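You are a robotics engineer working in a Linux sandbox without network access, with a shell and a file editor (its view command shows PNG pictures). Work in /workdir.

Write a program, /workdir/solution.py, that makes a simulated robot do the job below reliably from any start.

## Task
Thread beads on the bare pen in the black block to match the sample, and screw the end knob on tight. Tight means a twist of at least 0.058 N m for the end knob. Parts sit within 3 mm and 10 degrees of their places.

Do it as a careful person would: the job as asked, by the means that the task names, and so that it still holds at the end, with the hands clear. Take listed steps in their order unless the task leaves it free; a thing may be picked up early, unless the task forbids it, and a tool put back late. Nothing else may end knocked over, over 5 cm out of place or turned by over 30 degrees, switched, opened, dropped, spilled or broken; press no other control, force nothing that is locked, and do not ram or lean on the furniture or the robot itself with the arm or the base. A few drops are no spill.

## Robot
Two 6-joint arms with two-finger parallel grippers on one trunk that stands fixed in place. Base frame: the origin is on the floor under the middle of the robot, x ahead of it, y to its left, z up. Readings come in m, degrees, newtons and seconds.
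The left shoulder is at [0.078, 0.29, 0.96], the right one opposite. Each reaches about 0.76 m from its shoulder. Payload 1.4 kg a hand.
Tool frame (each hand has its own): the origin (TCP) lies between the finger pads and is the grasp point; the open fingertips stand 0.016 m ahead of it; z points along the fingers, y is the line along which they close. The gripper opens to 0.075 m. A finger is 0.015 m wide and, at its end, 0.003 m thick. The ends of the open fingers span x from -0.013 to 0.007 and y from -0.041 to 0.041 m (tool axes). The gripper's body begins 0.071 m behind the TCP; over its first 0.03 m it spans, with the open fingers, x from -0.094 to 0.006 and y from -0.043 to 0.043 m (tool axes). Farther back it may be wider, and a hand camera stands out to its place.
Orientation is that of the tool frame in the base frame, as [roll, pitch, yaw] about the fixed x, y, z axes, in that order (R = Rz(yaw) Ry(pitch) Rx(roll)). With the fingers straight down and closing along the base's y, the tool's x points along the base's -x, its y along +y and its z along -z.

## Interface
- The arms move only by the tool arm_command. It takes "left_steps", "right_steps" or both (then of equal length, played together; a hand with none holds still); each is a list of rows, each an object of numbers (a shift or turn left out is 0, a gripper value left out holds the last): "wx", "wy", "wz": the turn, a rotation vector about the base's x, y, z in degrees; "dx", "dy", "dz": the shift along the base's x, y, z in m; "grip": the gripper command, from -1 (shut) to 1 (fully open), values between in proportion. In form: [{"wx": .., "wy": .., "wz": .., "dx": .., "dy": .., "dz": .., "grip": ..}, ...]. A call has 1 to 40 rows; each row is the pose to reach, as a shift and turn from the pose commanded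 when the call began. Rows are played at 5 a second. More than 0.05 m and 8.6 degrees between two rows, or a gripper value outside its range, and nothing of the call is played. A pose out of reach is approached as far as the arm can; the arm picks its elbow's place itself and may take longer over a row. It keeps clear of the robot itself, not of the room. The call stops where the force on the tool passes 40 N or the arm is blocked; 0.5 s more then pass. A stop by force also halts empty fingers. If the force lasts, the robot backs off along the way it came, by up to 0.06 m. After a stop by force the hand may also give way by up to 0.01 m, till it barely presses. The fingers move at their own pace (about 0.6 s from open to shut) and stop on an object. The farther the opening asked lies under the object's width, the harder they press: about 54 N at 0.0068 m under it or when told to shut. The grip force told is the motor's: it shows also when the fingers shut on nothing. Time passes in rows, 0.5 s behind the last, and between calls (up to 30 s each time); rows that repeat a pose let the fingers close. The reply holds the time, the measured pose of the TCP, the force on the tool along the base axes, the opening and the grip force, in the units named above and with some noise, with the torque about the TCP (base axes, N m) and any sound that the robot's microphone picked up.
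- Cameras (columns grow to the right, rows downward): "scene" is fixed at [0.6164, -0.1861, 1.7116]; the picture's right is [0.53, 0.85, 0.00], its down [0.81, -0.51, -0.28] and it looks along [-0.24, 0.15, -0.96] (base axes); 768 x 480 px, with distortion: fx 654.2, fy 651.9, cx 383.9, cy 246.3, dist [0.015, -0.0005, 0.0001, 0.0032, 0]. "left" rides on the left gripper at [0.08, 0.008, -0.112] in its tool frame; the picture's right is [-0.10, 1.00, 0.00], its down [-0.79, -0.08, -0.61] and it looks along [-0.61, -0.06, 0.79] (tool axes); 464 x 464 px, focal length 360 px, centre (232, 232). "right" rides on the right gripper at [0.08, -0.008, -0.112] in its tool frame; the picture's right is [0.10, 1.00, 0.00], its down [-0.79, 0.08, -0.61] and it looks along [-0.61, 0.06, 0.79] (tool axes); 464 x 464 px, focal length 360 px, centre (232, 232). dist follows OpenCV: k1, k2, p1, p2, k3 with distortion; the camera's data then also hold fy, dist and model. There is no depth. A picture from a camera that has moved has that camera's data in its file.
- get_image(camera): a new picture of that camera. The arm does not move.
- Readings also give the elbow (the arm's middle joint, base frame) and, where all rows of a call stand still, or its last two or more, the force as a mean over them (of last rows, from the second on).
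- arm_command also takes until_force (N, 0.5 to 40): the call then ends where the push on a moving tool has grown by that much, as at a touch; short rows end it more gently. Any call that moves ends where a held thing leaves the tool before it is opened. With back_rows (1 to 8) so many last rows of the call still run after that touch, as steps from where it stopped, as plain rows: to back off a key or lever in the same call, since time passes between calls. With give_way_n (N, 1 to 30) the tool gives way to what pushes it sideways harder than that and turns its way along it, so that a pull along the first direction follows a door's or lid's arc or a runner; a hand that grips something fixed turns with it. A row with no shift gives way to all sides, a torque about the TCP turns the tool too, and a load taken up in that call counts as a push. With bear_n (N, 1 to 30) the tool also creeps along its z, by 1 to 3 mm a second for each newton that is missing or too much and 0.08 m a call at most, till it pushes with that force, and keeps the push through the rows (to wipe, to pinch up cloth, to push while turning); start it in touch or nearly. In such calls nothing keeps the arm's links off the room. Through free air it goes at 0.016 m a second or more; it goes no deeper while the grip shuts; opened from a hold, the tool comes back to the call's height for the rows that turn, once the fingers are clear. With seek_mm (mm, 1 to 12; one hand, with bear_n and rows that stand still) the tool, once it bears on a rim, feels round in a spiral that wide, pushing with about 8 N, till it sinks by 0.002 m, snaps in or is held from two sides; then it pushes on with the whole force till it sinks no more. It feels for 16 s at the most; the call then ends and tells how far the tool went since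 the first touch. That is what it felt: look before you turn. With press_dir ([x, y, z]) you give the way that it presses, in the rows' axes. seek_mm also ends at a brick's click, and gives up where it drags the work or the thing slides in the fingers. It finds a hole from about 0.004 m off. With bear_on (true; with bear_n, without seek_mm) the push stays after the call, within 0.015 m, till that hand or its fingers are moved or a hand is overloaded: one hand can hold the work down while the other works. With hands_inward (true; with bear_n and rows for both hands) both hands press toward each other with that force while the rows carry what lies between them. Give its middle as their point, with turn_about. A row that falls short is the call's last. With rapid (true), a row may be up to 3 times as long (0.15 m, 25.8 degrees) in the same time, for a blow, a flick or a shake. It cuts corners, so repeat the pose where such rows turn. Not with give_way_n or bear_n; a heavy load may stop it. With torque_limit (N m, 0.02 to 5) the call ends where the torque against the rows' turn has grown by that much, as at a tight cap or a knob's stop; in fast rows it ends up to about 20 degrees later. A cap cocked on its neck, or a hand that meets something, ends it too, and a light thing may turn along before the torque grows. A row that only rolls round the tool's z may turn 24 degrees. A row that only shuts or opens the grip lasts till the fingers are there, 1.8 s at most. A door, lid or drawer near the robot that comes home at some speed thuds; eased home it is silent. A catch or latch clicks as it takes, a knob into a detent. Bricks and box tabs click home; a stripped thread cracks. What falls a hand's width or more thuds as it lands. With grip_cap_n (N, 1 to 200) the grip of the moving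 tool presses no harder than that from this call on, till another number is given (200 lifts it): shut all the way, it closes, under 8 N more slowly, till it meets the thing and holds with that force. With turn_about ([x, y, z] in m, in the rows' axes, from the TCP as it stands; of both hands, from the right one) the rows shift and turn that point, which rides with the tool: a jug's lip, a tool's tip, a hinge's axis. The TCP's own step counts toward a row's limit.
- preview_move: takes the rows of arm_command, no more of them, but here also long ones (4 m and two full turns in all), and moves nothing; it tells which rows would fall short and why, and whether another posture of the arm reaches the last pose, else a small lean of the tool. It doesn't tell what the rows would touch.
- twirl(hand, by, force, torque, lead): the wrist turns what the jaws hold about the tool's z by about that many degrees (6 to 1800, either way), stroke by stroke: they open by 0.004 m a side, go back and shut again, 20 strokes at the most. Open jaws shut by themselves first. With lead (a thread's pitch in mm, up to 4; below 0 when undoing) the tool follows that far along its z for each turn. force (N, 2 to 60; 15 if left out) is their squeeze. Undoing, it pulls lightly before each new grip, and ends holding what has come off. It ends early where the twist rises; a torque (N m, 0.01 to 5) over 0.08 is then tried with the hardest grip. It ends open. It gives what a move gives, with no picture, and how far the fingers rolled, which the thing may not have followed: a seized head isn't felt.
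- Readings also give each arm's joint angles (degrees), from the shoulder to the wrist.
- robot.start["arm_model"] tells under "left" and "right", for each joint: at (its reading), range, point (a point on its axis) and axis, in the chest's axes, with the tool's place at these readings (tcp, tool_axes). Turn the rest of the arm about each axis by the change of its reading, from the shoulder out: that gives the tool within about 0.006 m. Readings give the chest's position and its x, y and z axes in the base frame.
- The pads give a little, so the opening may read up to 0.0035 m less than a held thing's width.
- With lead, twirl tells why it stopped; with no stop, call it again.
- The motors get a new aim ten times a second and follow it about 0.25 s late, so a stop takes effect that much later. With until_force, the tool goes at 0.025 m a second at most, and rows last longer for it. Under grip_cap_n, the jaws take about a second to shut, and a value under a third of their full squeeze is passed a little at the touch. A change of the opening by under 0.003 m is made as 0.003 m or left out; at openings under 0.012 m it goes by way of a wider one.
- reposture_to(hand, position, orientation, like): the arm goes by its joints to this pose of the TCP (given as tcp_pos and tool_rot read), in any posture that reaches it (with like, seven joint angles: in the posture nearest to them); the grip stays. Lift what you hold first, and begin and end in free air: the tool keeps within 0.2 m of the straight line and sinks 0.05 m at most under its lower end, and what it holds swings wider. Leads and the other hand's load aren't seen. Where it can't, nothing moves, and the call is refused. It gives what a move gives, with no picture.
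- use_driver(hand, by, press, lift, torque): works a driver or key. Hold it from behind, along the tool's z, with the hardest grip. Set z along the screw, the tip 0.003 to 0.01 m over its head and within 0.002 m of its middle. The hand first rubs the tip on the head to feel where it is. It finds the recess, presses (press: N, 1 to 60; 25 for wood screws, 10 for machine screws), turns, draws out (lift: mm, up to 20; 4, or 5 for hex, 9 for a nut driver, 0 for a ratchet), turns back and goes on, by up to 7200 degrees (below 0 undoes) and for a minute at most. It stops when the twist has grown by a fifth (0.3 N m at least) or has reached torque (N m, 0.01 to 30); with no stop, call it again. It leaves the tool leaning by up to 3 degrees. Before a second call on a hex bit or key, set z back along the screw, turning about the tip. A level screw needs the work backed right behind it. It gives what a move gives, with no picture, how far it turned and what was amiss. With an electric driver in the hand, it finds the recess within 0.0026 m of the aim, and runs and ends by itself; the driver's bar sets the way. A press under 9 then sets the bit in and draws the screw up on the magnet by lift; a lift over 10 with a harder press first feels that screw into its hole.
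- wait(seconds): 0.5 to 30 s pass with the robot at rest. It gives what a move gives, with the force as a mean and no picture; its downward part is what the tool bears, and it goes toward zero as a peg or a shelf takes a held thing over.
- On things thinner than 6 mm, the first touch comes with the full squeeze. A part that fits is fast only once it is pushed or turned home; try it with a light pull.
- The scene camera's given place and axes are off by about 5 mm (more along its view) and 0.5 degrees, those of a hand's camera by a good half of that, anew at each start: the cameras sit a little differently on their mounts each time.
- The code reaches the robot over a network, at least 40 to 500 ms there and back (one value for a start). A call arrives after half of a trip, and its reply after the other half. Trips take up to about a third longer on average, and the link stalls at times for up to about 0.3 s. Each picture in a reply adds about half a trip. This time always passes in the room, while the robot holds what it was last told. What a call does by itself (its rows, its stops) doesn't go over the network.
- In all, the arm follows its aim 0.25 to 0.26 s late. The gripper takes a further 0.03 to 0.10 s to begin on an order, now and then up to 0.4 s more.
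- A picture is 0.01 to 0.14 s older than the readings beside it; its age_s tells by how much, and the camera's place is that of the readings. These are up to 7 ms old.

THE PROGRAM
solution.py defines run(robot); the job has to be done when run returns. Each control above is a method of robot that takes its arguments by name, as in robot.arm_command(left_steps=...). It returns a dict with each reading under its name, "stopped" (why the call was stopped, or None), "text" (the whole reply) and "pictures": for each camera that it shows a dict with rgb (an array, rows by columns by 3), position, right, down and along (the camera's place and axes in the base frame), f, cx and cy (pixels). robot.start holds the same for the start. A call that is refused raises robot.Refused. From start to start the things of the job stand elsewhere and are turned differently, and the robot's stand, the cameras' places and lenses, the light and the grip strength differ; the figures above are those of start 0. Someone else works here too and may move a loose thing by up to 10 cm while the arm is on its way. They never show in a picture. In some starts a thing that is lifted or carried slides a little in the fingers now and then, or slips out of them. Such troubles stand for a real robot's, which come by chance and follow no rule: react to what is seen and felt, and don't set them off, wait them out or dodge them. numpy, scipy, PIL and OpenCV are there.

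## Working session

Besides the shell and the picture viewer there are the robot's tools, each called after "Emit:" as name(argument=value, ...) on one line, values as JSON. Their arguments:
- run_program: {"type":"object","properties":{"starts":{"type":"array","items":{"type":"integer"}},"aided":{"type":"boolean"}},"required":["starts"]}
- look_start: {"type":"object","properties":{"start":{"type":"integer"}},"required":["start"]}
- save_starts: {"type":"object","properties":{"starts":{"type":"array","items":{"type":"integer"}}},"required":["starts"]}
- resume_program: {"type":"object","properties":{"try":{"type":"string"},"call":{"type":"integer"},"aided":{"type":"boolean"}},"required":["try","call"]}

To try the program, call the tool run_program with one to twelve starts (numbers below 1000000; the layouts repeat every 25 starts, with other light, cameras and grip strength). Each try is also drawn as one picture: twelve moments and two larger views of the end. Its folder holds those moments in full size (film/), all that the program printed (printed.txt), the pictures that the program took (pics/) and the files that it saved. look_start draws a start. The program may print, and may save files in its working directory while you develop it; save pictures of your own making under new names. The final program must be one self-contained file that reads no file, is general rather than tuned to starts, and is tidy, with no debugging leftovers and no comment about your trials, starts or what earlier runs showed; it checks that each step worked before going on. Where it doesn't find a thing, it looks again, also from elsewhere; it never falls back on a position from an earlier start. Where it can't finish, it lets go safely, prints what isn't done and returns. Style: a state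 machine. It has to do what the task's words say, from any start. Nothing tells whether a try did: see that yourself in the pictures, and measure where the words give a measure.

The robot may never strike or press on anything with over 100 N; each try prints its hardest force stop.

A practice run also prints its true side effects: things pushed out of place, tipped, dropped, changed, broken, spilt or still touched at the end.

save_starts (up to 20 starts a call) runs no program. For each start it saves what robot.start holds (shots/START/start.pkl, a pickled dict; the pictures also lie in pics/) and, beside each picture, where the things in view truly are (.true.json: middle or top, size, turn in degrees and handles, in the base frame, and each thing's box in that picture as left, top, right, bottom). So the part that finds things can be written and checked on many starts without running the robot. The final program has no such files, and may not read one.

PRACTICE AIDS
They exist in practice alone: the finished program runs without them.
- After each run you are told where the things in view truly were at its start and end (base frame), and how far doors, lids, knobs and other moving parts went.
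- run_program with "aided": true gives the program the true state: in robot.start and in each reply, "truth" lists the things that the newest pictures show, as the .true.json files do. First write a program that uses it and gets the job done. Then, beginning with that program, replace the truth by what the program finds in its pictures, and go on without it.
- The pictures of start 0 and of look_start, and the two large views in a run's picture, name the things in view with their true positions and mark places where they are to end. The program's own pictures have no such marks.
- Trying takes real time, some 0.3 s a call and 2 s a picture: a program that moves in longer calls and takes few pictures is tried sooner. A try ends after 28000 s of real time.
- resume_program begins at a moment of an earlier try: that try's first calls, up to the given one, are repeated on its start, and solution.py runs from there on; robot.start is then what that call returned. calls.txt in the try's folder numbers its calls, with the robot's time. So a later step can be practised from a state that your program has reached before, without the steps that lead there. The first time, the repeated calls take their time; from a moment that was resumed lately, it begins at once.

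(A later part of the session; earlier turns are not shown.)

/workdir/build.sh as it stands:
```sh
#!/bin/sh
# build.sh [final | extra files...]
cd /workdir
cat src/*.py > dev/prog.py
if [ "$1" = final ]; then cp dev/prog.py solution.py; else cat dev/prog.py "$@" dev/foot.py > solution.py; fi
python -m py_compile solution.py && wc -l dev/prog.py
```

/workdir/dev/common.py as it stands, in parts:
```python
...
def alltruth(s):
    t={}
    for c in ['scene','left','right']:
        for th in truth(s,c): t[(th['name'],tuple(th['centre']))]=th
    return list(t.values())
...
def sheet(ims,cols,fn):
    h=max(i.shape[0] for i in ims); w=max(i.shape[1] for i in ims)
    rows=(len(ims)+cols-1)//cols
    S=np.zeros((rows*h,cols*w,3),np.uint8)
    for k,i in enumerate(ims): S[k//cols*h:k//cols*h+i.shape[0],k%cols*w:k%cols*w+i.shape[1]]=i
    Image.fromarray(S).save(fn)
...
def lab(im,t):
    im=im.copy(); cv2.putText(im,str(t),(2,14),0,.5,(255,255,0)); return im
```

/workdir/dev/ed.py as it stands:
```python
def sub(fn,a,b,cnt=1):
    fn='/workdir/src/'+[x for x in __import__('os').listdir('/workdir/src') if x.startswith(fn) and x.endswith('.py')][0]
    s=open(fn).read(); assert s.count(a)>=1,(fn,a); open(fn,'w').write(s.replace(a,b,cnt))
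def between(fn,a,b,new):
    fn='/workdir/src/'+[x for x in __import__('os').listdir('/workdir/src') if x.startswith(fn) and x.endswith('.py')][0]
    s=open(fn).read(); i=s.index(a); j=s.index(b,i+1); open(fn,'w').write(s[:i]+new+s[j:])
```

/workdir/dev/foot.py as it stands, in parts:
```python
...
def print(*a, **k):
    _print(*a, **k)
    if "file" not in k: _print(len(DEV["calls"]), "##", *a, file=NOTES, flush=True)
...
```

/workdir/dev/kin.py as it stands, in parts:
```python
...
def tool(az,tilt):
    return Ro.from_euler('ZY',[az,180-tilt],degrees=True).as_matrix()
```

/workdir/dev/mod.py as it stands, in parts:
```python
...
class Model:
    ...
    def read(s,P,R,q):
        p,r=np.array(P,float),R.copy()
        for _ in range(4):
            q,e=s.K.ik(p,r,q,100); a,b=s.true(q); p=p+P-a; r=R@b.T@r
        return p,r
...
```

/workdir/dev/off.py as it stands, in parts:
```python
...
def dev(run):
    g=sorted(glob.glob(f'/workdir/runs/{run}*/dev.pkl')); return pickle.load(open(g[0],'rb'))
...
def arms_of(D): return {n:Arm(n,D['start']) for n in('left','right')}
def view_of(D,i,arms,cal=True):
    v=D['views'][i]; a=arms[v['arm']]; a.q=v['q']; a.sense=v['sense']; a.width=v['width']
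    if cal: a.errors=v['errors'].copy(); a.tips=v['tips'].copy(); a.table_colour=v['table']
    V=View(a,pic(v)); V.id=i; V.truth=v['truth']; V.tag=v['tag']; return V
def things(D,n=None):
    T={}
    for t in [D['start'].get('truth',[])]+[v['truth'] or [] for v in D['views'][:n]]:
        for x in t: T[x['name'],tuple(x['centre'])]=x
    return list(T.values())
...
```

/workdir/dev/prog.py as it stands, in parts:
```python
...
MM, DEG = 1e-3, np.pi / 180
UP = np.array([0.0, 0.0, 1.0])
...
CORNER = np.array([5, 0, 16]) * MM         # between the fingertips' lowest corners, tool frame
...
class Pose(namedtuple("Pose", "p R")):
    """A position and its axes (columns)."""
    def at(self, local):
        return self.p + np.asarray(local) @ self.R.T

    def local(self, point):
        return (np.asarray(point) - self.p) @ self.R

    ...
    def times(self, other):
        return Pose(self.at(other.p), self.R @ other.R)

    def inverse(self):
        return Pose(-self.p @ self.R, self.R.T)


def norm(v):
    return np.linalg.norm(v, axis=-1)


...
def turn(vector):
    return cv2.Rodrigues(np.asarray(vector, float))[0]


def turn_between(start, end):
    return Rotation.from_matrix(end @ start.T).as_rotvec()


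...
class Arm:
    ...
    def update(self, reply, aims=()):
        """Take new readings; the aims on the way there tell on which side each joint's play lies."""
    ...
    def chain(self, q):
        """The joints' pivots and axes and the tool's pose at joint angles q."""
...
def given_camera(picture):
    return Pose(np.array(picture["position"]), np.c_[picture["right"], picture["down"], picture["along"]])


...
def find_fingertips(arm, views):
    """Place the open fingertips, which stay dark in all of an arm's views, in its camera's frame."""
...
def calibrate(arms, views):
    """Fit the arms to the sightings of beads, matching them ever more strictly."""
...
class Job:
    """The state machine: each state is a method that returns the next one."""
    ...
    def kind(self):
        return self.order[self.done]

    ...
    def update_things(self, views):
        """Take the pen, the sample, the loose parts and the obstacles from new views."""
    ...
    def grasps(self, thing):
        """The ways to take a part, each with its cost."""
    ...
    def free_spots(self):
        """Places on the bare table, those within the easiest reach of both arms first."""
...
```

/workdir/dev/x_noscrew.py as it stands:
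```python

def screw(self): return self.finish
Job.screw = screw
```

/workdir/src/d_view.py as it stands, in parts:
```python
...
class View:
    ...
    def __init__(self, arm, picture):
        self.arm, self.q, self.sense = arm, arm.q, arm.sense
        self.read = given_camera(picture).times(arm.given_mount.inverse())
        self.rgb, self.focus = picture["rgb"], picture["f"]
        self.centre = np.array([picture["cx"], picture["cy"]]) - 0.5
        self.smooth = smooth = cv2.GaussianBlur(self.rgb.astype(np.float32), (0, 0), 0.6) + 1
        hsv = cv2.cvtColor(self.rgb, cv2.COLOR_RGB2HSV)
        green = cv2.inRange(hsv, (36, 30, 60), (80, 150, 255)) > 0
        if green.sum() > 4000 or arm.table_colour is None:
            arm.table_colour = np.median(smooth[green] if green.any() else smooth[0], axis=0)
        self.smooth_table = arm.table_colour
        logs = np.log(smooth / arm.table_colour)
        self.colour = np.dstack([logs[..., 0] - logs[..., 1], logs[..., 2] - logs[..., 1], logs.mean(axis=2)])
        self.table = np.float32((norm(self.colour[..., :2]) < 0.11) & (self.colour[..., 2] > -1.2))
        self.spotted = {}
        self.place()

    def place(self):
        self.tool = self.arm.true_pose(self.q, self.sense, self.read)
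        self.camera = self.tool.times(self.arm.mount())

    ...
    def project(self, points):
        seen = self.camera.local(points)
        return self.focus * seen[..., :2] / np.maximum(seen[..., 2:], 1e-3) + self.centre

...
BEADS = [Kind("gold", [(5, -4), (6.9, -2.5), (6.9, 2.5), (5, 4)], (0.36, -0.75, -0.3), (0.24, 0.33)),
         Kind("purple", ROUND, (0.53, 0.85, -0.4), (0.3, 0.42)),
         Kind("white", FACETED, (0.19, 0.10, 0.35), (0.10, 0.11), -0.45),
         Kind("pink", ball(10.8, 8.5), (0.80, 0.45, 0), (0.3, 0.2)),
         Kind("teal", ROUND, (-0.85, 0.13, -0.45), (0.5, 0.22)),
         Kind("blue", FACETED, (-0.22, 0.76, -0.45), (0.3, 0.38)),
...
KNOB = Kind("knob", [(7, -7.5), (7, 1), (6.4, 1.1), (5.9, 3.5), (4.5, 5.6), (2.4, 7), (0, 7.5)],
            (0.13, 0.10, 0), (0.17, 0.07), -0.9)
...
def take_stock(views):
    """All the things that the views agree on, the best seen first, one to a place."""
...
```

View /workdir/dev/a.png

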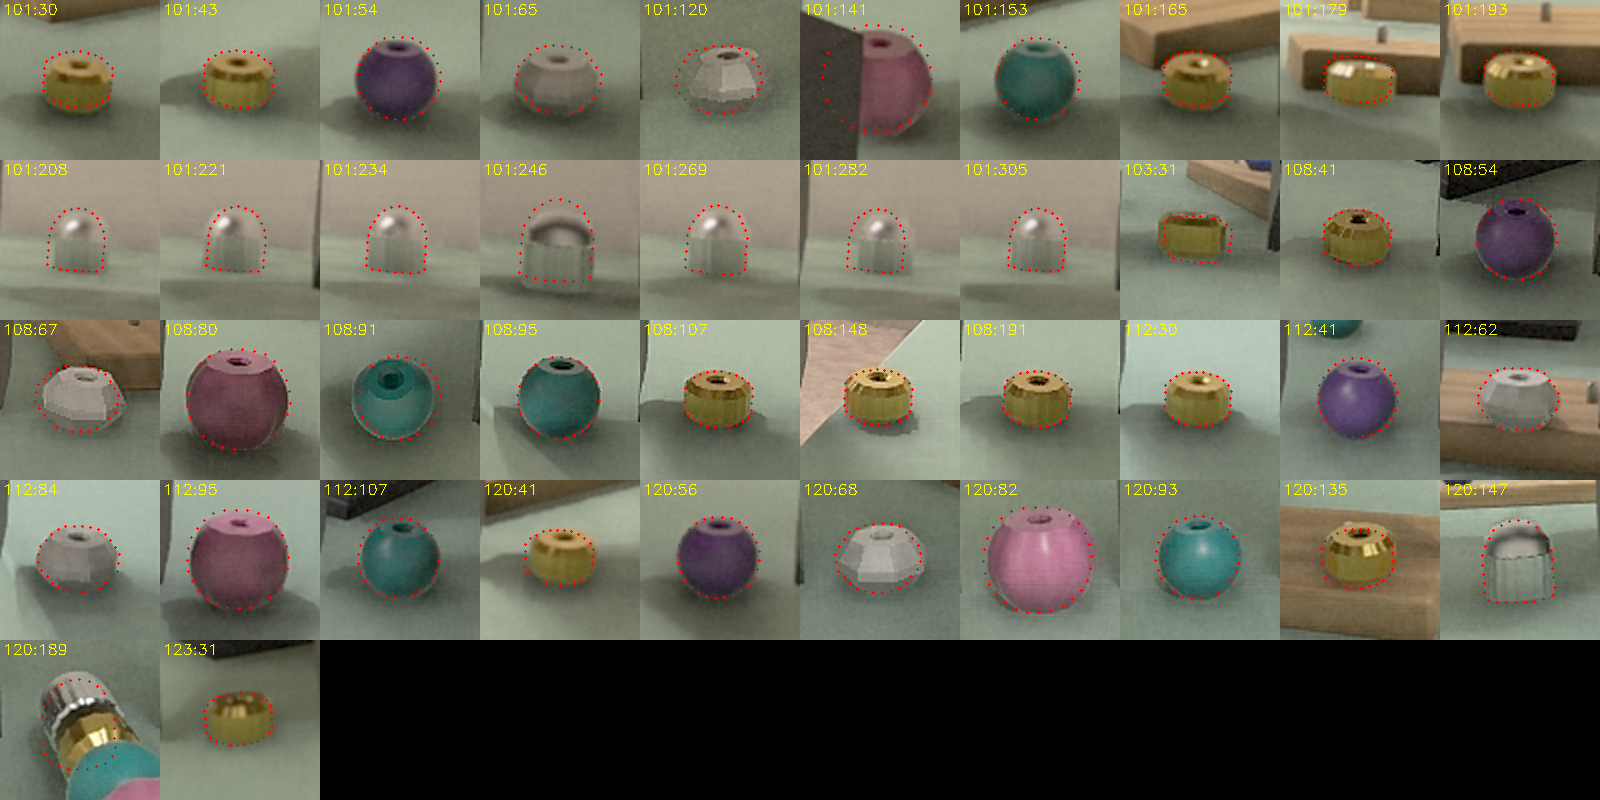

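```bash
cd /workdir/dev; cat > t.py <<'E'
from off import *
ims=[]
for run,ids in (('031_start103',(3,10,31,33)),('031_start120',(3,10,147,159)),('031_start112',(20,21,62,64))):
    D=dev(run); A=arms_of(D)
    for i in ids:
        v=D['views'][i]; last=[x for x in D['views'] if x['arm']==v['arm']][-1]; v['tips']=last['tips']; v['errors']=last['errors']
        V=view_of(D,i,A); w=v['width']/2+1.6*MM
        P=V.project(V.tool.at([CORNER+[0,w,0],CORNER-[0,w,0],CORNER])); x,y=np.int32(P[2]); R=100; Z=2
        im=cv2.resize(V.rgb[y-40:y+40,x-R:x+R],None,fx=Z,fy=Z,interpolation=cv2.INTER_CUBIC); im=np.uint8(255*(im/255.)**.6)
        for p in P: cv2.circle(im,tuple(np.int32((p-[x-R,y-40]+.5)*Z)),2,(255,0,0),-1)
        ims.append(lab(im,'%s %d %s %.1f'%(run[-3:],i,v['arm'],v['width']*1e3)))
        print(run,i,(V.arm.tips-V.arm.given_mount.local(CORNER))*1e3, V.arm.errors[17:]/DEG)
sheet(ims,4,'a.png')
E
python t.py; cat w9.py; cat lay.py
```

```text
031_start103 3 [0.61 0.51 3.08] [0.17 0.39 0.12]
031_start103 10 [3.63 0.61 5.13] [-0.09  0.2   0.14]
031_start103 31 [0.61 0.51 3.08] [0.17 0.39 0.12]
031_start103 33 [0.61 0.51 3.08] [0.17 0.39 0.12]
031_start120 3 [ 0.91 -0.42 -2.  ] [0.12 0.28 0.07]
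031_start120 10 [-0.76 -2.31 -3.68] [-0.    0.01 -0.04]
031_start120 147 [-0.76 -2.31 -3.68] [-0.    0.01 -0.04]
031_start120 159 [-0.76 -2.31 -3.68] [-0.    0.01 -0.04]
031_start112 20 [ 1.98 -0.44  3.86] [-0.18  0.1  -0.24]
031_start112 21 [ 1.98 -0.44  3.86] [-0.18  0.1  -0.24]
031_start112 62 [ 1.98 -0.44  3.86] [-0.18  0.1  -0.24]
031_start112 64 [ 1.98 -0.44  3.86] [-0.18  0.1  -0.24]
from off import *
class R:
    Refused=Exception
for s in STARTS:
    D,A,V=calibrated(s); R.start=D['start']; j=Job(R); j.rig.arms[:]=[A['left'],A['right']]; j.views=V
    t=time.time(); j.update_things(V); j.order=[BEADS[i] for i in (0,1,2,3,4,0)]+[KNOB]; out='%d %.1fs'%(s,time.time()-t); t=time.time()
    for a in j.arms:
        w=j.threading(a,40*DEG)
        out+=' | %s d %.2f '%(a.name,a.distance(j.pen))+('none' if w is None else 'cost %.1f swing %.0f apart %.0f dist %.2f'%(w.cost,(w.azimuth-a.bearing(j.pen))/DEG*a.inward,wrap(w.azimuth-azimuth_of(w.watch.R[:,2]))/DEG,norm(w.watch.times(j.rig.other(a).mount()).p-j.tip+.03*UP)))
        out+=' park z %.2f b %.0f'%(j.rig.parking(a).p[2],a.bearing(j.rig.parking(a).p)/DEG)
    try: a,ti,az,w=j.stroke_plan(); out+=' | stroke %s %.0f %.0f'%(a.name,ti/DEG,np.ptp(az)/DEG)
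    except Trouble as e: out+=str(e)
    print(out,'%.1fs'%(time.time()-t),len(list(j.free_spots())),[len(j.find_posts(a,j.sample,COLLAR+.03)) for a in j.arms])
import sys; sys.path.insert(0,'dev')
from common import *
import os
for s in list(range(25))+[25,26,27,28,33,35,36,37,42,45,48,62,67,70,1012,1017,1020]:
    T=alltruth(s); N={}
    for t in T: N.setdefault(t['name'].split()[0]+('b' if t['name'].startswith('pen') else ''),[]).append(t)
    pen=(N.get('bare') or N.get('penb') or [None])[0]
    if pen is None: print(s,'no pen'); continue
    c=np.array(pen['centre'][:2]); yaw=(N.get('pin') or [pen])[0]['yaw']+90
    a=np.radians(yaw); R=np.array([[np.cos(a),-np.sin(a)],[np.sin(a),np.cos(a)]])
    d=lambda p:'%2.0f/%2.0f'%(100*np.hypot(p[0]-.06,p[1]-.3),100*np.hypot(p[0]-.06,p[1]+.3))
    rel=lambda p:'(%3.0f,%3.0f)'%tuple(100*R.T@(np.array(p[:2])-c))
    out='%4d y%3.0f pen%s %s'%(s,yaw,np.round(c,2),d(c))
    out+=' S'+(rel(N['sample'][0]['centre']) if 'sample' in N else '?')
    for k in('gold','purple','white','pink','teal','end'):
        for t in N.get(k,[]): out+=' '+k[:2]+rel(t['centre'])+('*' if t['foot_top_z'][0]>0.745 else '')
    far=max([min(np.hypot(t['centre'][0]-.06,t['centre'][1]-.3),np.hypot(t['centre'][0]-.06,t['centre'][1]+.3)) for k in('gold','purple','white','pink','teal','end') for t in N.get(k,[])])
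    print(out.replace(' ,',',').replace('( ','(').replace('( ','(').replace(', ',',').replace(', ',','),'far %.2f'%far)
```

View /workdir/dev/a.png

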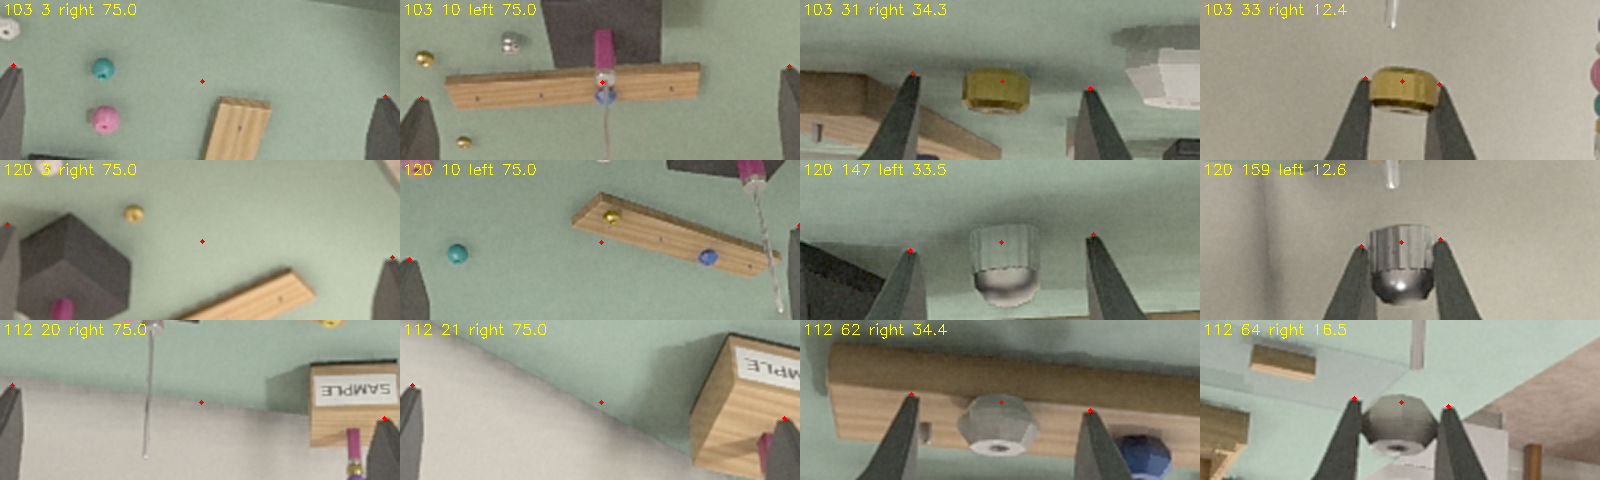

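```bash
cd /workdir/dev; cat > t.py <<'E'
from off import *
for run in ('031_start103','031_start120','031_start101'):
    D=dev(run); A=arms_of(D)
    for n in A: 
        first=[v for v in D['views'] if v['arm']==n][0]
    for f in D['fits'][:8]:
        if not f['own']: continue
        v=D['views'][f['view']]; V=view_of(D,f['view'],A); n=v['arm']
        r=[c for c in D['calls'][:v['call']] if c[0]=='arm_command'][-1][2]
        a=V.arm; a.update(r)
        print(run,f['view'],'read diff',(V.read.p-a.read.p)*1e3,turn_between(a.read.R,V.read.R)/DEG,'part in tool',V.tool.local(f['part'])*1e3,'shift',f['shift']*1e3, 'clock', r['clock'], v['picture'].get('age_s'))
E
python t.py
```

```text
031_start103 33 read diff [-1.45  0.74  0.66] [-0.04 -0.07 -0.05] part in tool [ 1.82 -1.55 16.45] shift [-2.18  0.56 -0.37] clock 241.5 0.021
031_start103 35 read diff [-1.49  0.67  1.27] [-0.   -0.08 -0.04] part in tool [ 2.23 -1.57 16.9 ] shift [-1.5   0.38  0.17] clock 263.8 0.051
031_start103 37 read diff [-1.71  0.83  0.99] [-0.05 -0.09 -0.05] part in tool [ 2.07 -1.82 16.66] shift [-1.77  0.46 -0.02] clock 273.9 0.043
031_start103 39 read diff [-1.35  0.76  0.85] [-0.05 -0.04  0.04] part in tool [ 1.99 -1.49 16.53] shift [-1.89  0.48 -0.24] clock 284.1 0.05
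031_start120 43 read diff [-0.46  0.36  0.73] [-0.01 -0.03 -0.  ] part in tool [ 1.27 -0.55 16.6 ] shift [-0.66  0.31  0.68] clock 404.1 0.046
031_start120 45 read diff [-0.53  0.39  0.49] [ 0.04 -0.06  0.03] part in tool [ 1.15 -0.63 16.4 ] shift [-0.74  0.34  0.47] clock 428.9 0.052
031_start120 47 read diff [-0.53  0.61  0.59] [ 0.04 -0.11 -0.08] part in tool [ 1.38 -0.71 16.38] shift [-0.76  0.35  0.66] clock 454.0 0.044
031_start120 49 read diff [-0.23  0.17  0.88] [-0.   -0.02 -0.04] part in tool [ 1.3  -0.26 16.75] shift [-0.31  0.14  0.71] clock 479.2 0.046
031_start101 45 read diff [ 0.37 -0.41 -1.42] [-0.13  0.17 -0.  ] part in tool [ 0.64  0.53 14.6 ] shift [ 0.58 -0.46 -0.8 ] clock 361.6 0.025
031_start101 47 read diff [ 0.09 -0.56 -0.72] [-0.15  0.04 -0.02] part in tool [ 0.82  0.45 15.34] shift [ 0.54 -0.44 -0.25] clock 377.1 0.045
031_start101 49 read diff [ 0.38 -0.43 -0.74] [-0.07  0.1   0.05] part in tool [ 1.07  0.57 15.15] shift [ 0.07 -0.06 -0.09] clock 379.3 0.037
031_start101 56 read diff [ 0.19 -0.23 -0.63] [-0.12  0.03  0.  ] part in tool [-0.47  0.31 12.42] shift [ 0.3  -0.24  1.32] clock 444.0 0.044
```

```bash
cd /workdir/dev; cat > t.py <<'E'
from off import *
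for run in ('031_start103','031_start120','031_start101','031_start108','031_start112'):
    D=dev(run); A=arms_of(D)
    for n,a in A.items():
        M=[]
        for v in D['views']:
            if v['arm']!=n: continue
            r=[c for c in D['calls'][:v['call']] if c[0]=='arm_command'][-1][2]; a.update(r)
            m=a.read.inverse().times(given_camera(v['picture'])); M.append(np.r_[m.local(CORNER)*1e3,turn_between(a.given_mount.R,m.R)/DEG])
        M=np.array(M); v0=[v for v in D['views'] if v['arm']==n][0]
        print(run,n,'start',a.given_mount.local(CORNER)*1e3,'used',v0['tips']*1e3,'median',np.median(M,0),'sd',M.std(0))
E
python t.py; python - <<'E'
import sys; sys.path.insert(0,'/workdir/dev')
from off import *
D=dev('031_start103'); print(D['calls'][1][0],{k:(v if k!='text' else v[:300]) for k,v in D['calls'][1][2].items() if k!='truth'})
print(D['start']['left_tcp_pos'],D['start']['left_tool_rot']); print(D['calls'][0][2]['left_tcp_pos'],D['calls'][0][2]['clock'])
E
```

```text
031_start103 left start [ -0.48 -17.83 147.44] used [ -0.35 -17.87 147.44] median [ -0.07 -17.99 147.46   0.04  -0.03  -0.04] sd [0.3  0.24 0.16 0.04 0.03 0.03]
031_start103 right start [  1.14 -17.42 148.1 ] used [  1.17 -17.44 148.1 ] median [  0.11 -18.26 148.1    0.06   0.04  -0.04] sd [0.48 0.41 0.28 0.04 0.03 0.03]
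031_start120 left start [ -0.99 -17.91 147.44] used [ -0.98 -17.97 147.38] median [ -0.22 -18.   147.33   0.01   0.06   0.04] sd [0.27 0.19 0.18 0.04 0.04 0.03]
031_start120 right start [  0.47 -17.91 147.71] used [  0.47 -17.92 147.71] median [ -0.07 -18.44 147.66   0.04  -0.03  -0.01] sd [0.34 0.29 0.26 0.05 0.04 0.03]
031_start101 left start [  0.03 -18.59 146.58] used [  0.14 -18.59 146.6 ] median [ -0.38 -18.59 146.47  -0.     0.03  -0.03] sd [0.32 0.21 0.18 0.04 0.03 0.03]
031_start101 right start [  1.46 -19.39 146.7 ] used [  1.44 -19.46 146.63] median [  1.68 -18.65 146.65   0.     0.09  -0.03] sd [0.25 0.34 0.37 0.04 0.04 0.03]
031_start108 left start [ -0.93 -18.64 147.  ] used [ -1.02 -18.71 146.94] median [ -0.93 -17.97 147.28   0.08   0.01  -0.07] sd [0.14 0.15 0.21 0.03 0.03 0.03]
031_start108 right start [ -0.55 -18.34 147.06] used [ -0.5  -18.43 146.98] median [ -0.16 -18.68 146.58  -0.01  -0.07   0.05] sd [0.34 0.34 0.57 0.05 0.04 0.03]
031_start112 left start [ -0.68 -17.99 146.7 ] used [ -0.63 -18.03 146.7 ] median [ -0.93 -17.55 147.16  -0.08  -0.03  -0.02] sd [0.16 0.16 0.21 0.04 0.03 0.03]
031_start112 right start [ -0.38 -18.69 146.63] used [ -0.36 -18.69 146.64] median [ -0.05 -18.62 146.67  -0.02  -0.01  -0.05] sd [0.4  0.24 0.52 0.03 0.05 0.03]
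get_image {'stopped': None, 'text': 'taken', 'taken': ''}
[0.2957, 0.1538, 1.0029] [-179.1, 0.3, 179.8]
[0.2958, 0.1539, 1.0029] 1.4
```

```bash
cd /workdir/dev; cat > t.py <<'E'
from off import *
for run,n in (('031_start103','right'),('031_start101','right')):
    D=dev(run); A=arms_of(D); a=A[n]
    for i,v in enumerate(D['views'][:64]):
        if v['arm']!=n: continue
        r=[c for c in D['calls'][:v['call']] if c[0]=='arm_command'][-1][2]; a.update(r)
        cam=given_camera(v['picture']); rd=cam.times(a.given_mount.inverse())
        fk=a.chain(np.radians(r[n+'_joint angles'])[a.JOINTS])[2]
        print(i,'%5.0f'%r['clock'],'w%2.0f'%(v['width']*1e3),(a.read.p*1e3).round(0),'cam-read',(rd.p-a.read.p)*1e3,'tool',a.read.local(rd.p)*1e3,'fk-read',(fk.p-a.read.p)*1e3, (a.q/DEG).round(0))
E
python t.py | cut -c1-200 | awk 'NR<=24 || NR>=30' | head -52
```

```text
3    21 w75 [ 203. -132. 1028.] cam-read [-0.84  1.22  0.09] tool [-0.41  1.43  0.01] fk-read [0.02 0.08 0.13] [ 50. -15. 106.  73.  90.  -0.]
4    25 w75 [ 261. -205. 1025.] cam-read [-0.38  0.36  0.54] tool [ 0.05  0.49 -0.57] fk-read [ 0.18 -0.42  0.53] [ 25. -14. 106.  73.  90.   0.]
5    29 w75 [ 280. -320. 1028.] cam-read [ 0.47 -0.07  0.28] tool [-0.53 -0.04 -0.14] fk-read [ 0.42 -0.12 -0.05] [ -5. -15. 106.  74.  90.  -0.]
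16   109 w75 [ 380. -156.  987.] cam-read [-0.1   0.64  0.06] tool [-0.16  0.63 -0.03] fk-read [ 0.12 -0.03 -0.47] [24. 18. 81. 71. 90.  2.]
17   114 w75 [ 509. -221.  992.] cam-read [-0.73  0.81  0.34] tool [-0.27  1.07 -0.28] fk-read [ 0.35  0.06 -0.24] [  9.  36.  54.  74.  77. -40.]
18   118 w75 [527. -90. 996.] cam-read [-0.72  0.71  0.9 ] tool [-0.42  1.   -0.8 ] fk-read [ 0.04 -0.68  0.01] [ 23.  43.  42.  68.  80. -20.]
19   124 w75 [308.   1. 987.] cam-read [-0.36  0.45  0.06] tool [ 0.14  0.56 -0.09] fk-read [-0.27 -0.2   0.  ] [49. 27. 68. 75. 94. 26.]
20   130 w75 [ 445. -112.  987.] cam-read [-1.22  0.82  0.61] tool [-0.5   1.45 -0.42] fk-read [ 0.2  -0.08 -0.22] [ 22.  20.  80.  56.  70. -39.]
21   135 w75 [431.  56. 994.] cam-read [-0.47  0.57  0.48] tool [-0.13  0.73 -0.48] fk-read [ 0.1  -0.16 -0.4 ] [46. 36. 58. 54. 99. 16.]
22   138 w75 [362.  -2. 989.] cam-read [-0.58  0.88  0.43] tool [-0.31  1.04 -0.35] fk-read [ 0.24 -0.53 -0.24] [45. 27. 69. 66. 90.  1.]
23   143 w75 [270. 146. 993.] cam-read [-0.68  0.67  0.89] tool [-0.33  0.94 -0.85] fk-read [ 0.07 -0.29 -0.58] [ 69.  31.  66.  53. 111.  33.]
24   148 w75 [322.  87. 992.] cam-read [-1.5   0.95  0.26] tool [-0.41  1.74 -0.13] fk-read [ 0.05 -0.   -0.08] [ 56.  37.  53.  69.  86. -13.]
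25   152 w75 [290. 130. 994.] cam-read [-0.41  0.58  0.69] tool [-0.11  0.69 -0.71] fk-read [ 0.18 -0.48  0.14] [ 64.  43.  43.  76. 108.  43.]
28   196 w34 [475. -38. 817.] cam-read [-0.89  1.01  0.98] tool [-0.65  1.31 -0.79] fk-read [ 0.51 -0.34  0.03] [ 33.  32. 118. -21.  91.  -1.]
29   208 w34 [475. -40. 760.] cam-read [-0.79  0.43  1.19] tool [-0.65  0.77 -1.1 ] fk-read [ 0.19 -0.25 -0.04] [ 32.  41. 119. -31.  91.  -1.]
30   214 w34 [482. -34. 762.] cam-read [-0.66  0.56  0.82] tool [-0.48  0.81 -0.73] fk-read [ 0.09 -0.25  0.13] [ 33.  42. 117. -31.  91.  -1.]
31   218 w34 [486. -32. 760.] cam-read [-0.88  0.76  1.13] tool [-0.69  1.09 -0.99] fk-read [ 0.39  0.13 -0.05] [ 33.  43. 116. -30.  91.  -1.]
33   242 w12 [527. 115. 930.] cam-read [-1.45  0.74  0.66] tool [-0.72  1.58 -0.23] fk-read [ 0.04  0.05 -0.29] [ 37.  55.  46.  35.  64. -26.]
35   264 w12 [529. 110. 929.] cam-read [-1.49  0.67  1.27] tool [-1.13  1.59 -0.69] fk-read [ 0.38 -0.1   0.31] [ 36.  55.  46.  35.  63. -27.]
37   274 w12 [528. 111. 927.] cam-read [-1.71  0.83  0.99] tool [-0.98  1.85 -0.44] fk-read [-0.21  0.33  0.24] [ 36.  55.  47.  35.  64. -27.]
39   284 w12 [528. 110. 930.] cam-read [-1.35  0.76  0.85] tool [-0.9   1.49 -0.32] fk-read [ 0.22  0.05 -0.64] [ 36.  54.  48.  34.  64. -27.]
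41   288 w12 [529. 110. 932.] cam-read [-1.63  0.54  1.04] tool [-0.86  1.69 -0.66] fk-read [-0.13  0.16 -0.39] [ 36.  54.  47.  34.  63. -27.]
43   310 w12 [529. 111. 928.] cam-read [-1.73  0.71  0.64] tool [-0.64  1.84 -0.31] fk-read [ 0.07 -0.55 -0.33] [ 36.  55.  46.  35.  64. -27.]
46   336 w12 [528. 114. 929.] cam-read [-1.84  0.53  1.4 ] tool [-1.09  1.88 -0.96] fk-read [-0.12 -0.29 -0.47] [ 36.  55.  47.  34.  64. -26.]
17   105 w75 [ 368. -366.  987.] cam-read [-0.01 -0.21 -0.46] tool [ 0.28 -0.17  0.39] fk-read [-0.18 -0.22 -0.67] [-14.   3.  99.  64.  75. -45.]
18   112 w75 [ 494. -217.  992.] cam-read [-0.09 -0.24 -0.5 ] tool [ 0.34 -0.17  0.42] fk-read [-0.24 -0.44 -0.12] [ 10.  33.  58.  71.  84. -19.]
19   118 w75 [ 271. -103.  987.] cam-read [-0.06  0.11 -0.32] tool [0.06 0.12 0.32] fk-read [-0.11 -0.28  0.04] [40.  8. 94. 74. 92. 25.]
20   124 w75 [ 360. -260.  988.] cam-read [ 0.33 -0.55 -0.45] tool [ 0.44 -0.59  0.27] fk-read [ 0.1  -0.24  0.05] [  1.  -6. 109.  56.  67. -48.]
21   133 w75 [468. -75. 993.] cam-read [ 0.25  0.09 -0.56] tool [-0.02  0.02  0.61] fk-read [ 0.07  0.08 -0.17] [29. 34. 57. 66. 96. 15.]
22   139 w75 [ 303. -130.  988.] cam-read [-0.06 -0.3  -0.29] tool [ 0.3  -0.22  0.2 ] fk-read [-0.01 -0.31 -0.21] [ 35.  -2. 105.  59.  91.   2.]
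23   147 w75 [300. 108. 993.] cam-read [ 0.36  0.13 -0.55] tool [-0.04  0.09  0.67] fk-read [ 0.04 -0.11 -0.13] [ 64.  37.  53.  72. 116.  56.]
24   152 w75 [340.  22. 990.] cam-read [ 0.14 -1.33 -0.26] tool [ 1.12 -0.78  0.06] fk-read [-0.16 -0.61  0.  ] [ 49.  38.  51.  81.  88. -11.]
25   157 w75 [270.  67. 988.] cam-read [ 0.48  0.19 -0.43] tool [-0.23  0.24  0.58] fk-read [-0.05 -0.35 -0.27] [ 64.  30.  65.  77. 114.  69.]
28   204 w34 [350.  25. 811.] cam-read [ 0.22 -0.63 -0.79] tool [ 0.7  -0.59  0.46] fk-read [-0.   -0.31 -0.33] [ 48.  27. 116.   1.  90.   1.]
29   214 w34 [351.  27. 758.] cam-read [ 0.13 -0.39 -1.04] tool [ 0.75 -0.36  0.74] fk-read [-0.18 -0.43 -0.5 ] [ 48.  36. 118.  -8.  90.   1.]
30   217 w34 [348.  22. 760.] cam-read [ 0.22 -0.6  -0.94] tool [ 0.77 -0.57  0.6 ] fk-read [-0.2  -0.46 -0.24] [ 48.  35. 119.  -9.  90.   1.]
36   274 w75 [ 344. -318.  984.] cam-read [ 0.35 -0.05 -0.82] tool [ 0.04 -0.21  0.86] fk-read [ 0.25 -0.45  0.06] [ -6.  -6. 110.  58.  78. -31.]
37   281 w75 [ 264. -114.  984.] cam-read [-0.19 -0.17 -0.19] tool [ 0.26 -0.07  0.17] fk-read [ 0.   -0.19  0.05] [40.  7. 96. 73. 91. 14.]
38   289 w75 [501. -99. 988.] cam-read [ 0.   -0.04 -0.27] tool [ 0.09 -0.04  0.26] fk-read [ 0.39 -0.53  0.36] [25. 52. 26. 85. 91.  4.]
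39   294 w75 [338.  99. 985.] cam-read [ 0.1   0.11 -0.36] tool [0.03 0.07 0.39] fk-read [-0.1   0.25  0.58] [ 57.  42.  46.  73. 105.  38.]
40   299 w75 [250.  42. 985.] cam-read [ 0.31  0.31 -0.37] tool [-0.15  0.3   0.47] fk-read [ 0.03 -0.33  0.08] [ 64.  21.  78.  70. 110.  60.]
41   316 w34 [ 403. -229.  809.] cam-read [ 0.38  0.14 -0.59] tool [0.01 0.06 0.72] fk-read [ 0.18 -0.37  0.28] [ 12.  13. 138.  -6.  90.   0.]
42   325 w34 [ 405. -230.  755.] cam-read [ 0.44  0.17 -0.49] tool [-0.1   0.08  0.67] fk-read [ 0.36 -0.22  0.19] [ 11.  25. 140. -19.  90.   0.]
43   334 w34 [ 402. -231.  756.] cam-read [ 0.36  0.31 -0.48] tool [-0.08  0.24  0.63] fk-read [-0.14  0.02 -0.1 ] [ 12.  24. 141. -19.  90.   0.]
45   362 w12 [509. -44. 922.] cam-read [ 0.37 -0.41 -1.42] tool [ 0.89 -0.54  1.12] fk-read [ 0.65 -0.35  0.26] [ 27.  35.  76.  36.  77. -19.]
47   377 w12 [508. -47. 922.] cam-read [ 0.09 -0.56 -0.72] tool [ 0.72 -0.43  0.37] fk-read [ 0.26 -0.72 -0.23] [ 27.  34.  77.  36.  77. -19.]
49   379 w12 [505. -47. 902.] cam-read [ 0.38 -0.43 -0.74] tool [ 0.47 -0.58  0.57] fk-read [ 0.28 -0.58 -0.02] [ 27.  36.  77.  35.  77. -19.]
52   406 w35 [ 334. -132.  809.] cam-read [ 0.03 -0.11 -0.79] tool [ 0.46 -0.11  0.64] fk-read [0.05 0.19 0.36] [ 32.   8. 145.  -7.  90.   1.]
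53   416 w34 [ 334. -133.  756.] cam-read [ 0.06 -0.09 -0.43] tool [ 0.24 -0.11  0.36] fk-read [-0.29 -0.03  0.03] [ 31.  21. 147. -21.  90.   0.]
54   419 w35 [ 331. -135.  758.] cam-read [ 0.17 -0.18 -0.55] tool [ 0.26 -0.24  0.48] fk-read [ 0.49 -0.02  0.45] [ 32.  20. 148. -21.  90.   1.]
56   444 w15 [510. -48. 922.] cam-read [ 0.19 -0.23 -0.63] tool [ 0.4  -0.3   0.48] fk-read [ 0.21 -0.24  0.25] [ 27.  35.  76.  36.  77. -19.]
58   448 w15 [505. -48. 922.] cam-read [ 0.21 -0.38 -0.48] tool [ 0.4  -0.41  0.3 ] fk-read [-0.11 -0.22 -0.16] [ 27.  34.  78.  35.  77. -19.]
```

```bash
cd /workdir/dev; python - <<'E'
from ed import *
sub('d','''        self.read = given_camera(picture).times(arm.given_mount.inverse())
''','''        self.read = Pose(arm.read.p, given_camera(picture).R @ arm.given_mount.R.T)
''')
s=open('off.py').read()
s=s.replace("a.width=v['width']\n","a.width=v['width']\n    r=[c for c in D['calls'][:v['call']] if c[0]!='get_image'][-1][2]; a.read=Pose(np.array(r[a.name+'_tcp_pos']),a.read.R)\n")
open('off.py','w').write(s)
E
../build.sh dev/x_noscrew.py 2>&1 | tail -1; cd /workdir; ./build.sh dev/x_noscrew.py; cd dev; cat > w20.py <<'E'
from off import *
import sys
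def survey_views(D,A):
    n=[i for i,v in enumerate(D['views']) if 'survey' in v['tag']]
    n=n[:next((k for k in range(1,len(n)) if n[k]!=n[k-1]+1),len(n))]
    return [view_of(D,i,A,0) for i in n]
def rigid(P,Q):
    a,b=P.mean(0),Q.mean(0); h=np.sum((P-a)[:,0]*(Q-b)[:,1]-(P-a)[:,1]*(Q-b)[:,0]); c=np.sum((P-a)[:,:2]*(Q-b)[:,:2])
    return (P-a)@turn(UP*np.arctan2(h,c)).T+b-Q
if __name__=='__main__':
  for run in ['031_start%d'%s for s in(101,103,108,112,120,123)]+['021_start%d'%s for s in (100,110,117,119)]:
    out=run
    for var in (0,1):
        D=dev(run); A=arms_of(D); V=survey_views(D,A)
        if var==0:
            for v in V: v.read=given_camera(D['views'][v.id]['picture']).times(v.arm.given_mount.inverse())
        arms=[A['left'],A['right']]
        for a in arms: find_fingertips(a,[v for v in V if v.arm is a])
        for v in V: v.place()
        calibrate(arms,V); T=[t for t in take_stock(V) if t.kind in BEADS]
        res=np.array([norm(s.view.project(t.place)-s.pixel) for t in T for s in t.sightings])
        tr=np.array([t['centre'] for t in things(D,len(V)) if 'bead' in t['name']])
        P=np.array([t.place for t in T]); Q=np.array([tr[norm(tr-p).argmin()] for p in P]); ok=norm(P-Q)<.025
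        e=rigid(P[ok],Q[ok])
        out+=' | n %d med %.2f mean %.2f  shape %.2f mm'%(len(res),np.median(res),res.mean(),np.sqrt((e[:,:2]**2).sum(1).mean())*1e3)
    print(out,flush=True)
E
python w20.py
```

```text
1478 dev/prog.py
1478 dev/prog.py
031_start101 | n 134 med 0.31 mean 0.40  shape 0.41 mm | n 134 med 0.33 mean 0.43  shape 0.43 mm
031_start103 | n 131 med 0.35 mean 0.43  shape 1.00 mm | n 131 med 0.32 mean 0.40  shape 0.74 mm
031_start108 | n 107 med 0.44 mean 0.48  shape 0.75 mm | n 107 med 0.45 mean 0.48  shape 1.01 mm
031_start112 | n 109 med 0.40 mean 0.49  shape 0.71 mm | n 109 med 0.40 mean 0.50  shape 0.80 mm
031_start120 | n 138 med 0.36 mean 0.53  shape 0.45 mm | n 138 med 0.42 mean 0.56  shape 0.41 mm
031_start123 | n 142 med 0.39 mean 0.47  shape 0.62 mm | n 142 med 0.43 mean 0.47  shape 0.47 mmTraceback (most recent call last):
  File "/workdir/dev/w20.py", line 18, in <module>
    for a in arms: find_fingertips(a,[v for v in V if v.arm is a])
                   ~~~~~~~~~~~~~~~^^^^^^^^^^^^^^^^^^^^^^^^^^^^^^^^
  File "/workdir/dev/prog.py", line 768, in find_fingertips
    brightest = np.max([view.colour[..., 2] for view in views], axis=0)
    return _wrapreduction(a, np.maximum, 'max', axis, None, out,
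                          keepdims=keepdims, initial=initial, where=where)
    return ufunc.reduce(obj, axis, dtype, out, **passkwargs)
           ~~~~~~~~~~~~^^^^^^^^^^^^^^^^^^^^^^^^^^^^^^^^^^^^^
ValueError: zero-size array to reduction operation maximum which has no identity
```

```bash
cd /workdir/dev; cat > w21.py <<'E'
from off import *
from w20 import survey_views
import sys
class R: Refused=Exception
def job(run):
    D=dev(run); A=arms_of(D); V=survey_views(D,A); R.start=D['start']; j=Job(R); j.rig.arms[:]=[A['left'],A['right']]
    for a in j.arms: find_fingertips(a,[v for v in V if v.arm is a])
    for v in V: v.place()
    calibrate(j.arms,V); j.views=V; j.update_things(V); j.order=[BEADS[i] for i in (0,1,2,3,4,0)]+[KNOB]
    return D,j
def ground(j,S=2):
    g=j.ground; im=np.zeros((*g.SIZE,3),np.uint8); im[g.room_mask>0]=(40,40,60); im[g.top>0]=(60,110,60)
    for l,c in zip(g.solid,[(200,170,100),(230,120,0),(255,0,0),(255,0,255),(120,0,255),(0,200,255),(255,255,255)]): im[l]=c
    im=cv2.resize(im,None,fx=S,fy=S,interpolation=0)
    for t in j.things: cv2.circle(im,tuple(np.int32((t.place[:2]-g.ORIGIN)/g.CELL*S+S/2)[::-1]),4,(255,255,0),1)
    return im[40*S:270*S,75*S:375*S][::-1,::-1].copy()
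if __name__=='__main__':
    ims=[]
    for run in sys.argv[1:]:
        D,j=job(run); ims.append(lab(ground(j),run))
        print(run,'spots',len(list(j.free_spots())),' '.join('%s(%.0f,%.0f)%s:%d'%(t.kind.name,*t.place[:2]*1e3,'*'*int(t.raised),len(list(j.grasps(t)))) for t in j.things))
    sheet(ims,3,'a.png')
E
python w21.py 031_start{101,103,108,112,120,123}
```

```text
031_start101 spots 30 yellow(559,87)*:1 blue(507,-172)*:1 teal(449,15):283 white(382,-63):432 purple(342,-131):427 pink(604,-36):5 knob(683,-43):4 gold(357,27):449 gold(411,-231):230
031_start103 spots 32 blue(606,28)*:0 pink(431,72):324 yellow(459,247)*:3 purple(524,205):15 teal(398,31):444 white(427,-34):446 gold(477,-31):332 knob(514,29):186 gold(574,-133):124
031_start108 spots 32 yellow(568,-229)*:8 purple(366,-306):88 blue(348,-374)*:6 pink(342,-149):371 gold(335,-269):181 gold(418,-36):448 white(268,-258):95 teal(205,-429):6 knob(291,-181):260
031_start112 spots 32 yellow(552,-225)*:2 teal(341,-289):102 blue(332,-371)*:0 white(346,-410)*:0 gold(525,-63):210 knob(346,-193):291 pink(487,-348):29 purple(289,-250):153 gold(210,-375):0
031_start120 spots 31 gold(437,-78)*:0 gold(394,56):225 white(409,-14):316 teal(332,-162):356 pink(290,-43):355 yellow(511,194)*:10 blue(537,-120)*:0 purple(286,52):340 knob(542,90):57
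031_start123 spots 37 purple(546,213):0 blue(553,-19)*:0 yellow(605,241)*:0 pink(425,122):310 gold(583,44):7 gold(465,162):216 teal(497,353):221 knob(707,-35):0 white(429,-86):376
```

View /workdir/dev/a.png

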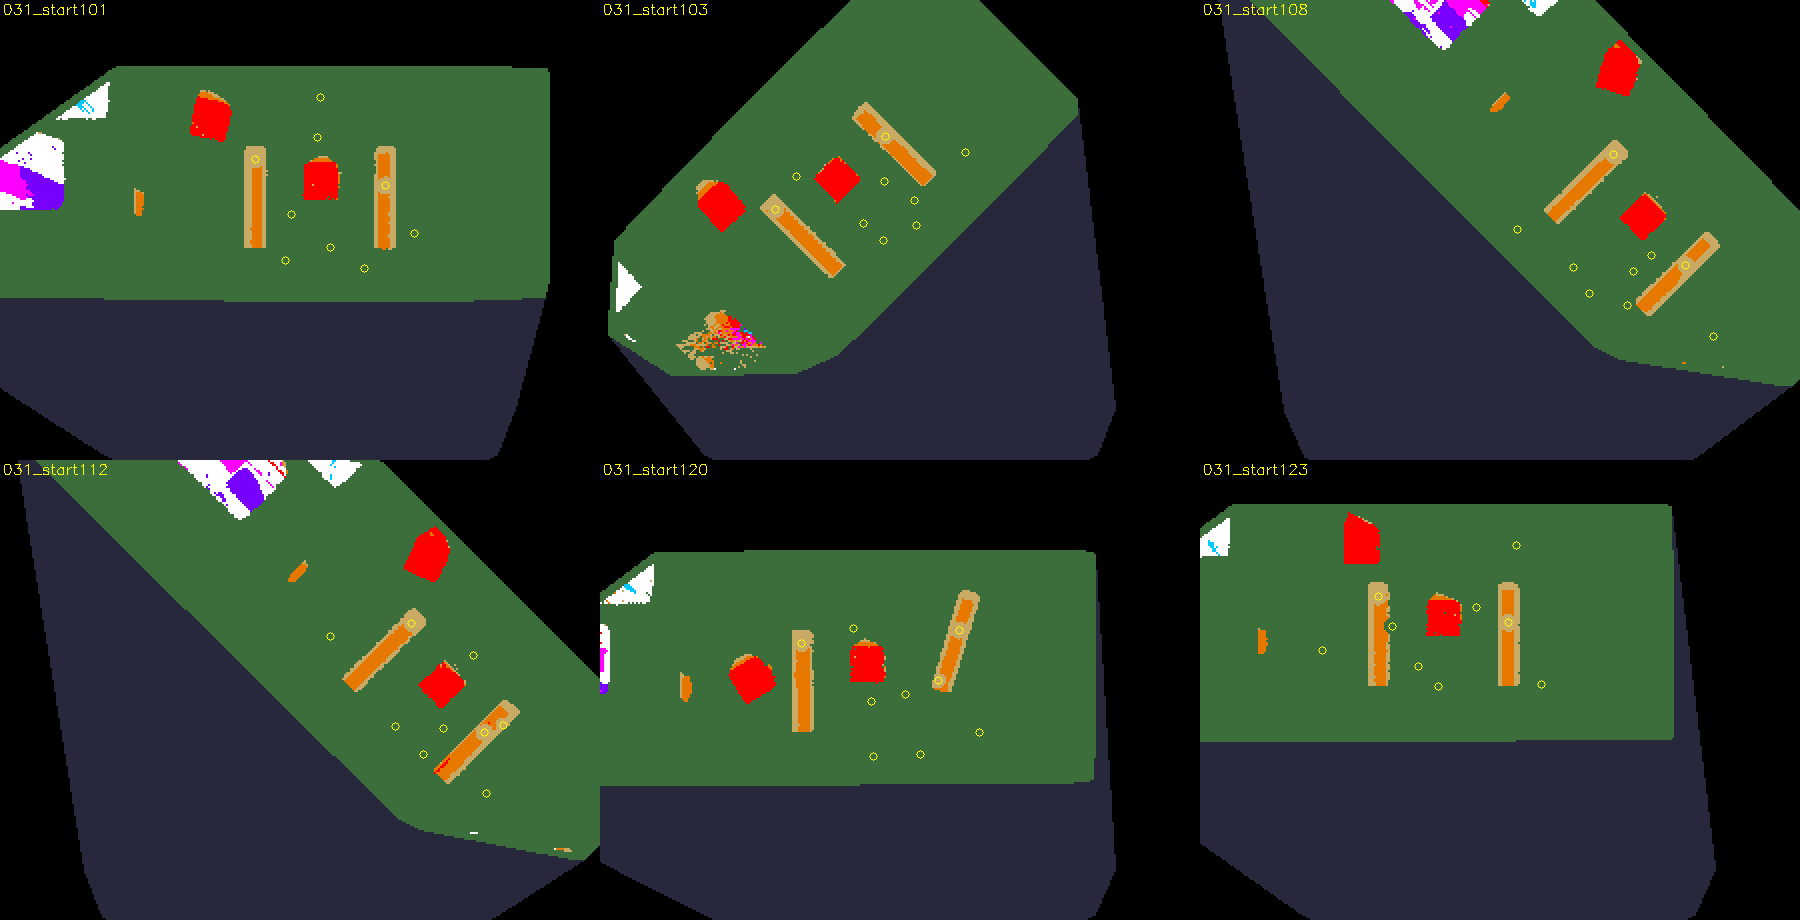

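```bash
cd /workdir/dev; cat > t.py <<'E'
from common import *
import os
for s in sorted(map(int,os.listdir('/workdir/shots')),key=lambda s:(s%25,s)):
    T=[t for t in alltruth(s) if t['name'].split()[0] in('gold','purple','white','pink','teal','end')]
    d=lambda t:[np.hypot(t['centre'][0]-.078,t['centre'][1]-y) for y in(.29,-.29)]
    pen=[t for t in alltruth(s) if t['name'].startswith(('bare','pen'))]
    far=max(T,key=lambda t:min(d(t))); near=min(T,key=lambda t:min(d(t)))
    print(s,len(T),'pen',np.round(d(pen[0]),2) if pen else '','far %s %.3f'%(far['name'][:5],min(d(far))),'near %s %.3f'%(near['name'][:5],min(d(near))),np.round(near['centre'][:2],2))
E
python t.py
```

```text
0 7 pen [0.52 0.53] far gold  0.615 near pink  0.268 [ 0.33 -0.2 ]
25 7 pen [0.52 0.53] far gold  0.615 near pink  0.268 [ 0.33 -0.2 ]
1 7 pen [0.54 0.5 ] far end k 0.650 near purpl 0.307 [ 0.34 -0.13]
26 7 pen [0.54 0.5 ] far end k 0.650 near purpl 0.307 [ 0.34 -0.13]
2 7 pen [0.51 0.46] far gold  0.560 near pink  0.224 [ 0.29 -0.22]
27 7 pen [0.51 0.46] far gold  0.559 near pink  0.224 [ 0.29 -0.22]
3 7 pen [0.48 0.61] far gold  0.531 near teal  0.422 [0.41 0.03]
28 7 pen [0.48 0.61] far gold  0.531 near teal  0.422 [0.41 0.03]
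4 7 pen [0.45 0.52] far end k 0.539 near purpl 0.282 [0.29 0.11]
5 7 pen [0.45 0.52] far white 0.554 near gold  0.236 [0.31 0.26]
6 7 pen [0.49 0.56] far gold  0.541 near teal  0.295 [ 0.31 -0.11]
7 7 pen [0.54 0.5 ] far gold  0.630 near end k 0.302 [ 0.32 -0.12]
8 7 pen [0.68 0.36] far gold  0.422 near teal  0.185 [ 0.2  -0.43]
33 7 pen [0.68 0.36] far gold  0.422 near teal  0.185 [ 0.2  -0.43]
9 7 pen [0.53 0.6 ] far pink  0.637 near teal  0.333 [0.37 0.14]
10 7 pen [0.56 0.57] far gold  0.701 near teal  0.361 [ 0.37 -0.08]
35 7 pen [0.56 0.57] far gold  0.703 near teal  0.361 [ 0.37 -0.08]
11 6 pen [0.56 0.57] far gold  0.648 near purpl 0.319 [ 0.36 -0.14]
36 7 pen [0.56 0.57] far gold  0.648 near purpl 0.319 [ 0.36 -0.14]
12 7 pen [0.68 0.36] far gold  0.512 near gold  0.166 [ 0.22 -0.38]
37 7 pen [0.68 0.36] far gold  0.512 near gold  0.166 [ 0.22 -0.38]
62 7 pen [0.68 0.36] far gold  0.512 near gold  0.166 [ 0.22 -0.38]
1012 7 pen [0.68 0.36] far gold  0.512 near gold  0.166 [ 0.22 -0.38]
13 7 pen [0.54 0.5 ] far gold  0.574 near end k 0.338 [ 0.33 -0.06]
14 7 pen [0.47 0.49] far white 0.604 near gold  0.299 [ 0.3  -0.09]
15 7 pen [0.68 0.36] far end k 0.500 near gold  0.180 [ 0.22 -0.4 ]
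16 7 pen [0.68 0.36] far gold  0.534 near white 0.204 [ 0.26 -0.2 ]
17 7 pen [0.53 0.6 ] far gold  0.614 near pink  0.391 [0.47 0.27]
42 7 pen [0.53 0.6 ] far gold  0.614 near pink  0.391 [0.47 0.27]
67 7 pen [0.53 0.6 ] far gold  0.614 near pink  0.391 [0.47 0.27]
1017 7 pen [0.53 0.6 ] far gold  0.614 near pink  0.391 [0.47 0.27]
18 7 pen [0.47 0.49] far white 0.367 near purpl 0.235 [0.31 0.28]
19 7 pen [0.4  0.48] far purpl 0.547 near end k 0.278 [0.36 0.29]
20 7 pen [0.45 0.52] far end k 0.500 near teal  0.279 [ 0.33 -0.16]
45 7 pen [0.45 0.52] far end k 0.500 near teal  0.279 [ 0.33 -0.16]
70 7 pen [0.45 0.52] far end k 0.500 near teal  0.279 [ 0.33 -0.16]
1020 7 pen [0.45 0.52] far end k 0.500 near teal  0.279 [ 0.33 -0.16]
21 7 pen [0.47 0.42] far white 0.481 near gold  0.189 [ 0.25 -0.22]
22 7 pen [0.47 0.49] far white 0.613 near end k 0.219 [ 0.27 -0.19]
23 7 pen [0.52 0.63] far end k 0.676 near pink  0.389 [0.43 0.12]
48 7 pen [0.52 0.63] far end k 0.676 near pink  0.389 [0.43 0.12]
24 7 pen [0.68 0.36] far white 0.368 near pink  0.170 [ 0.23 -0.21]
```

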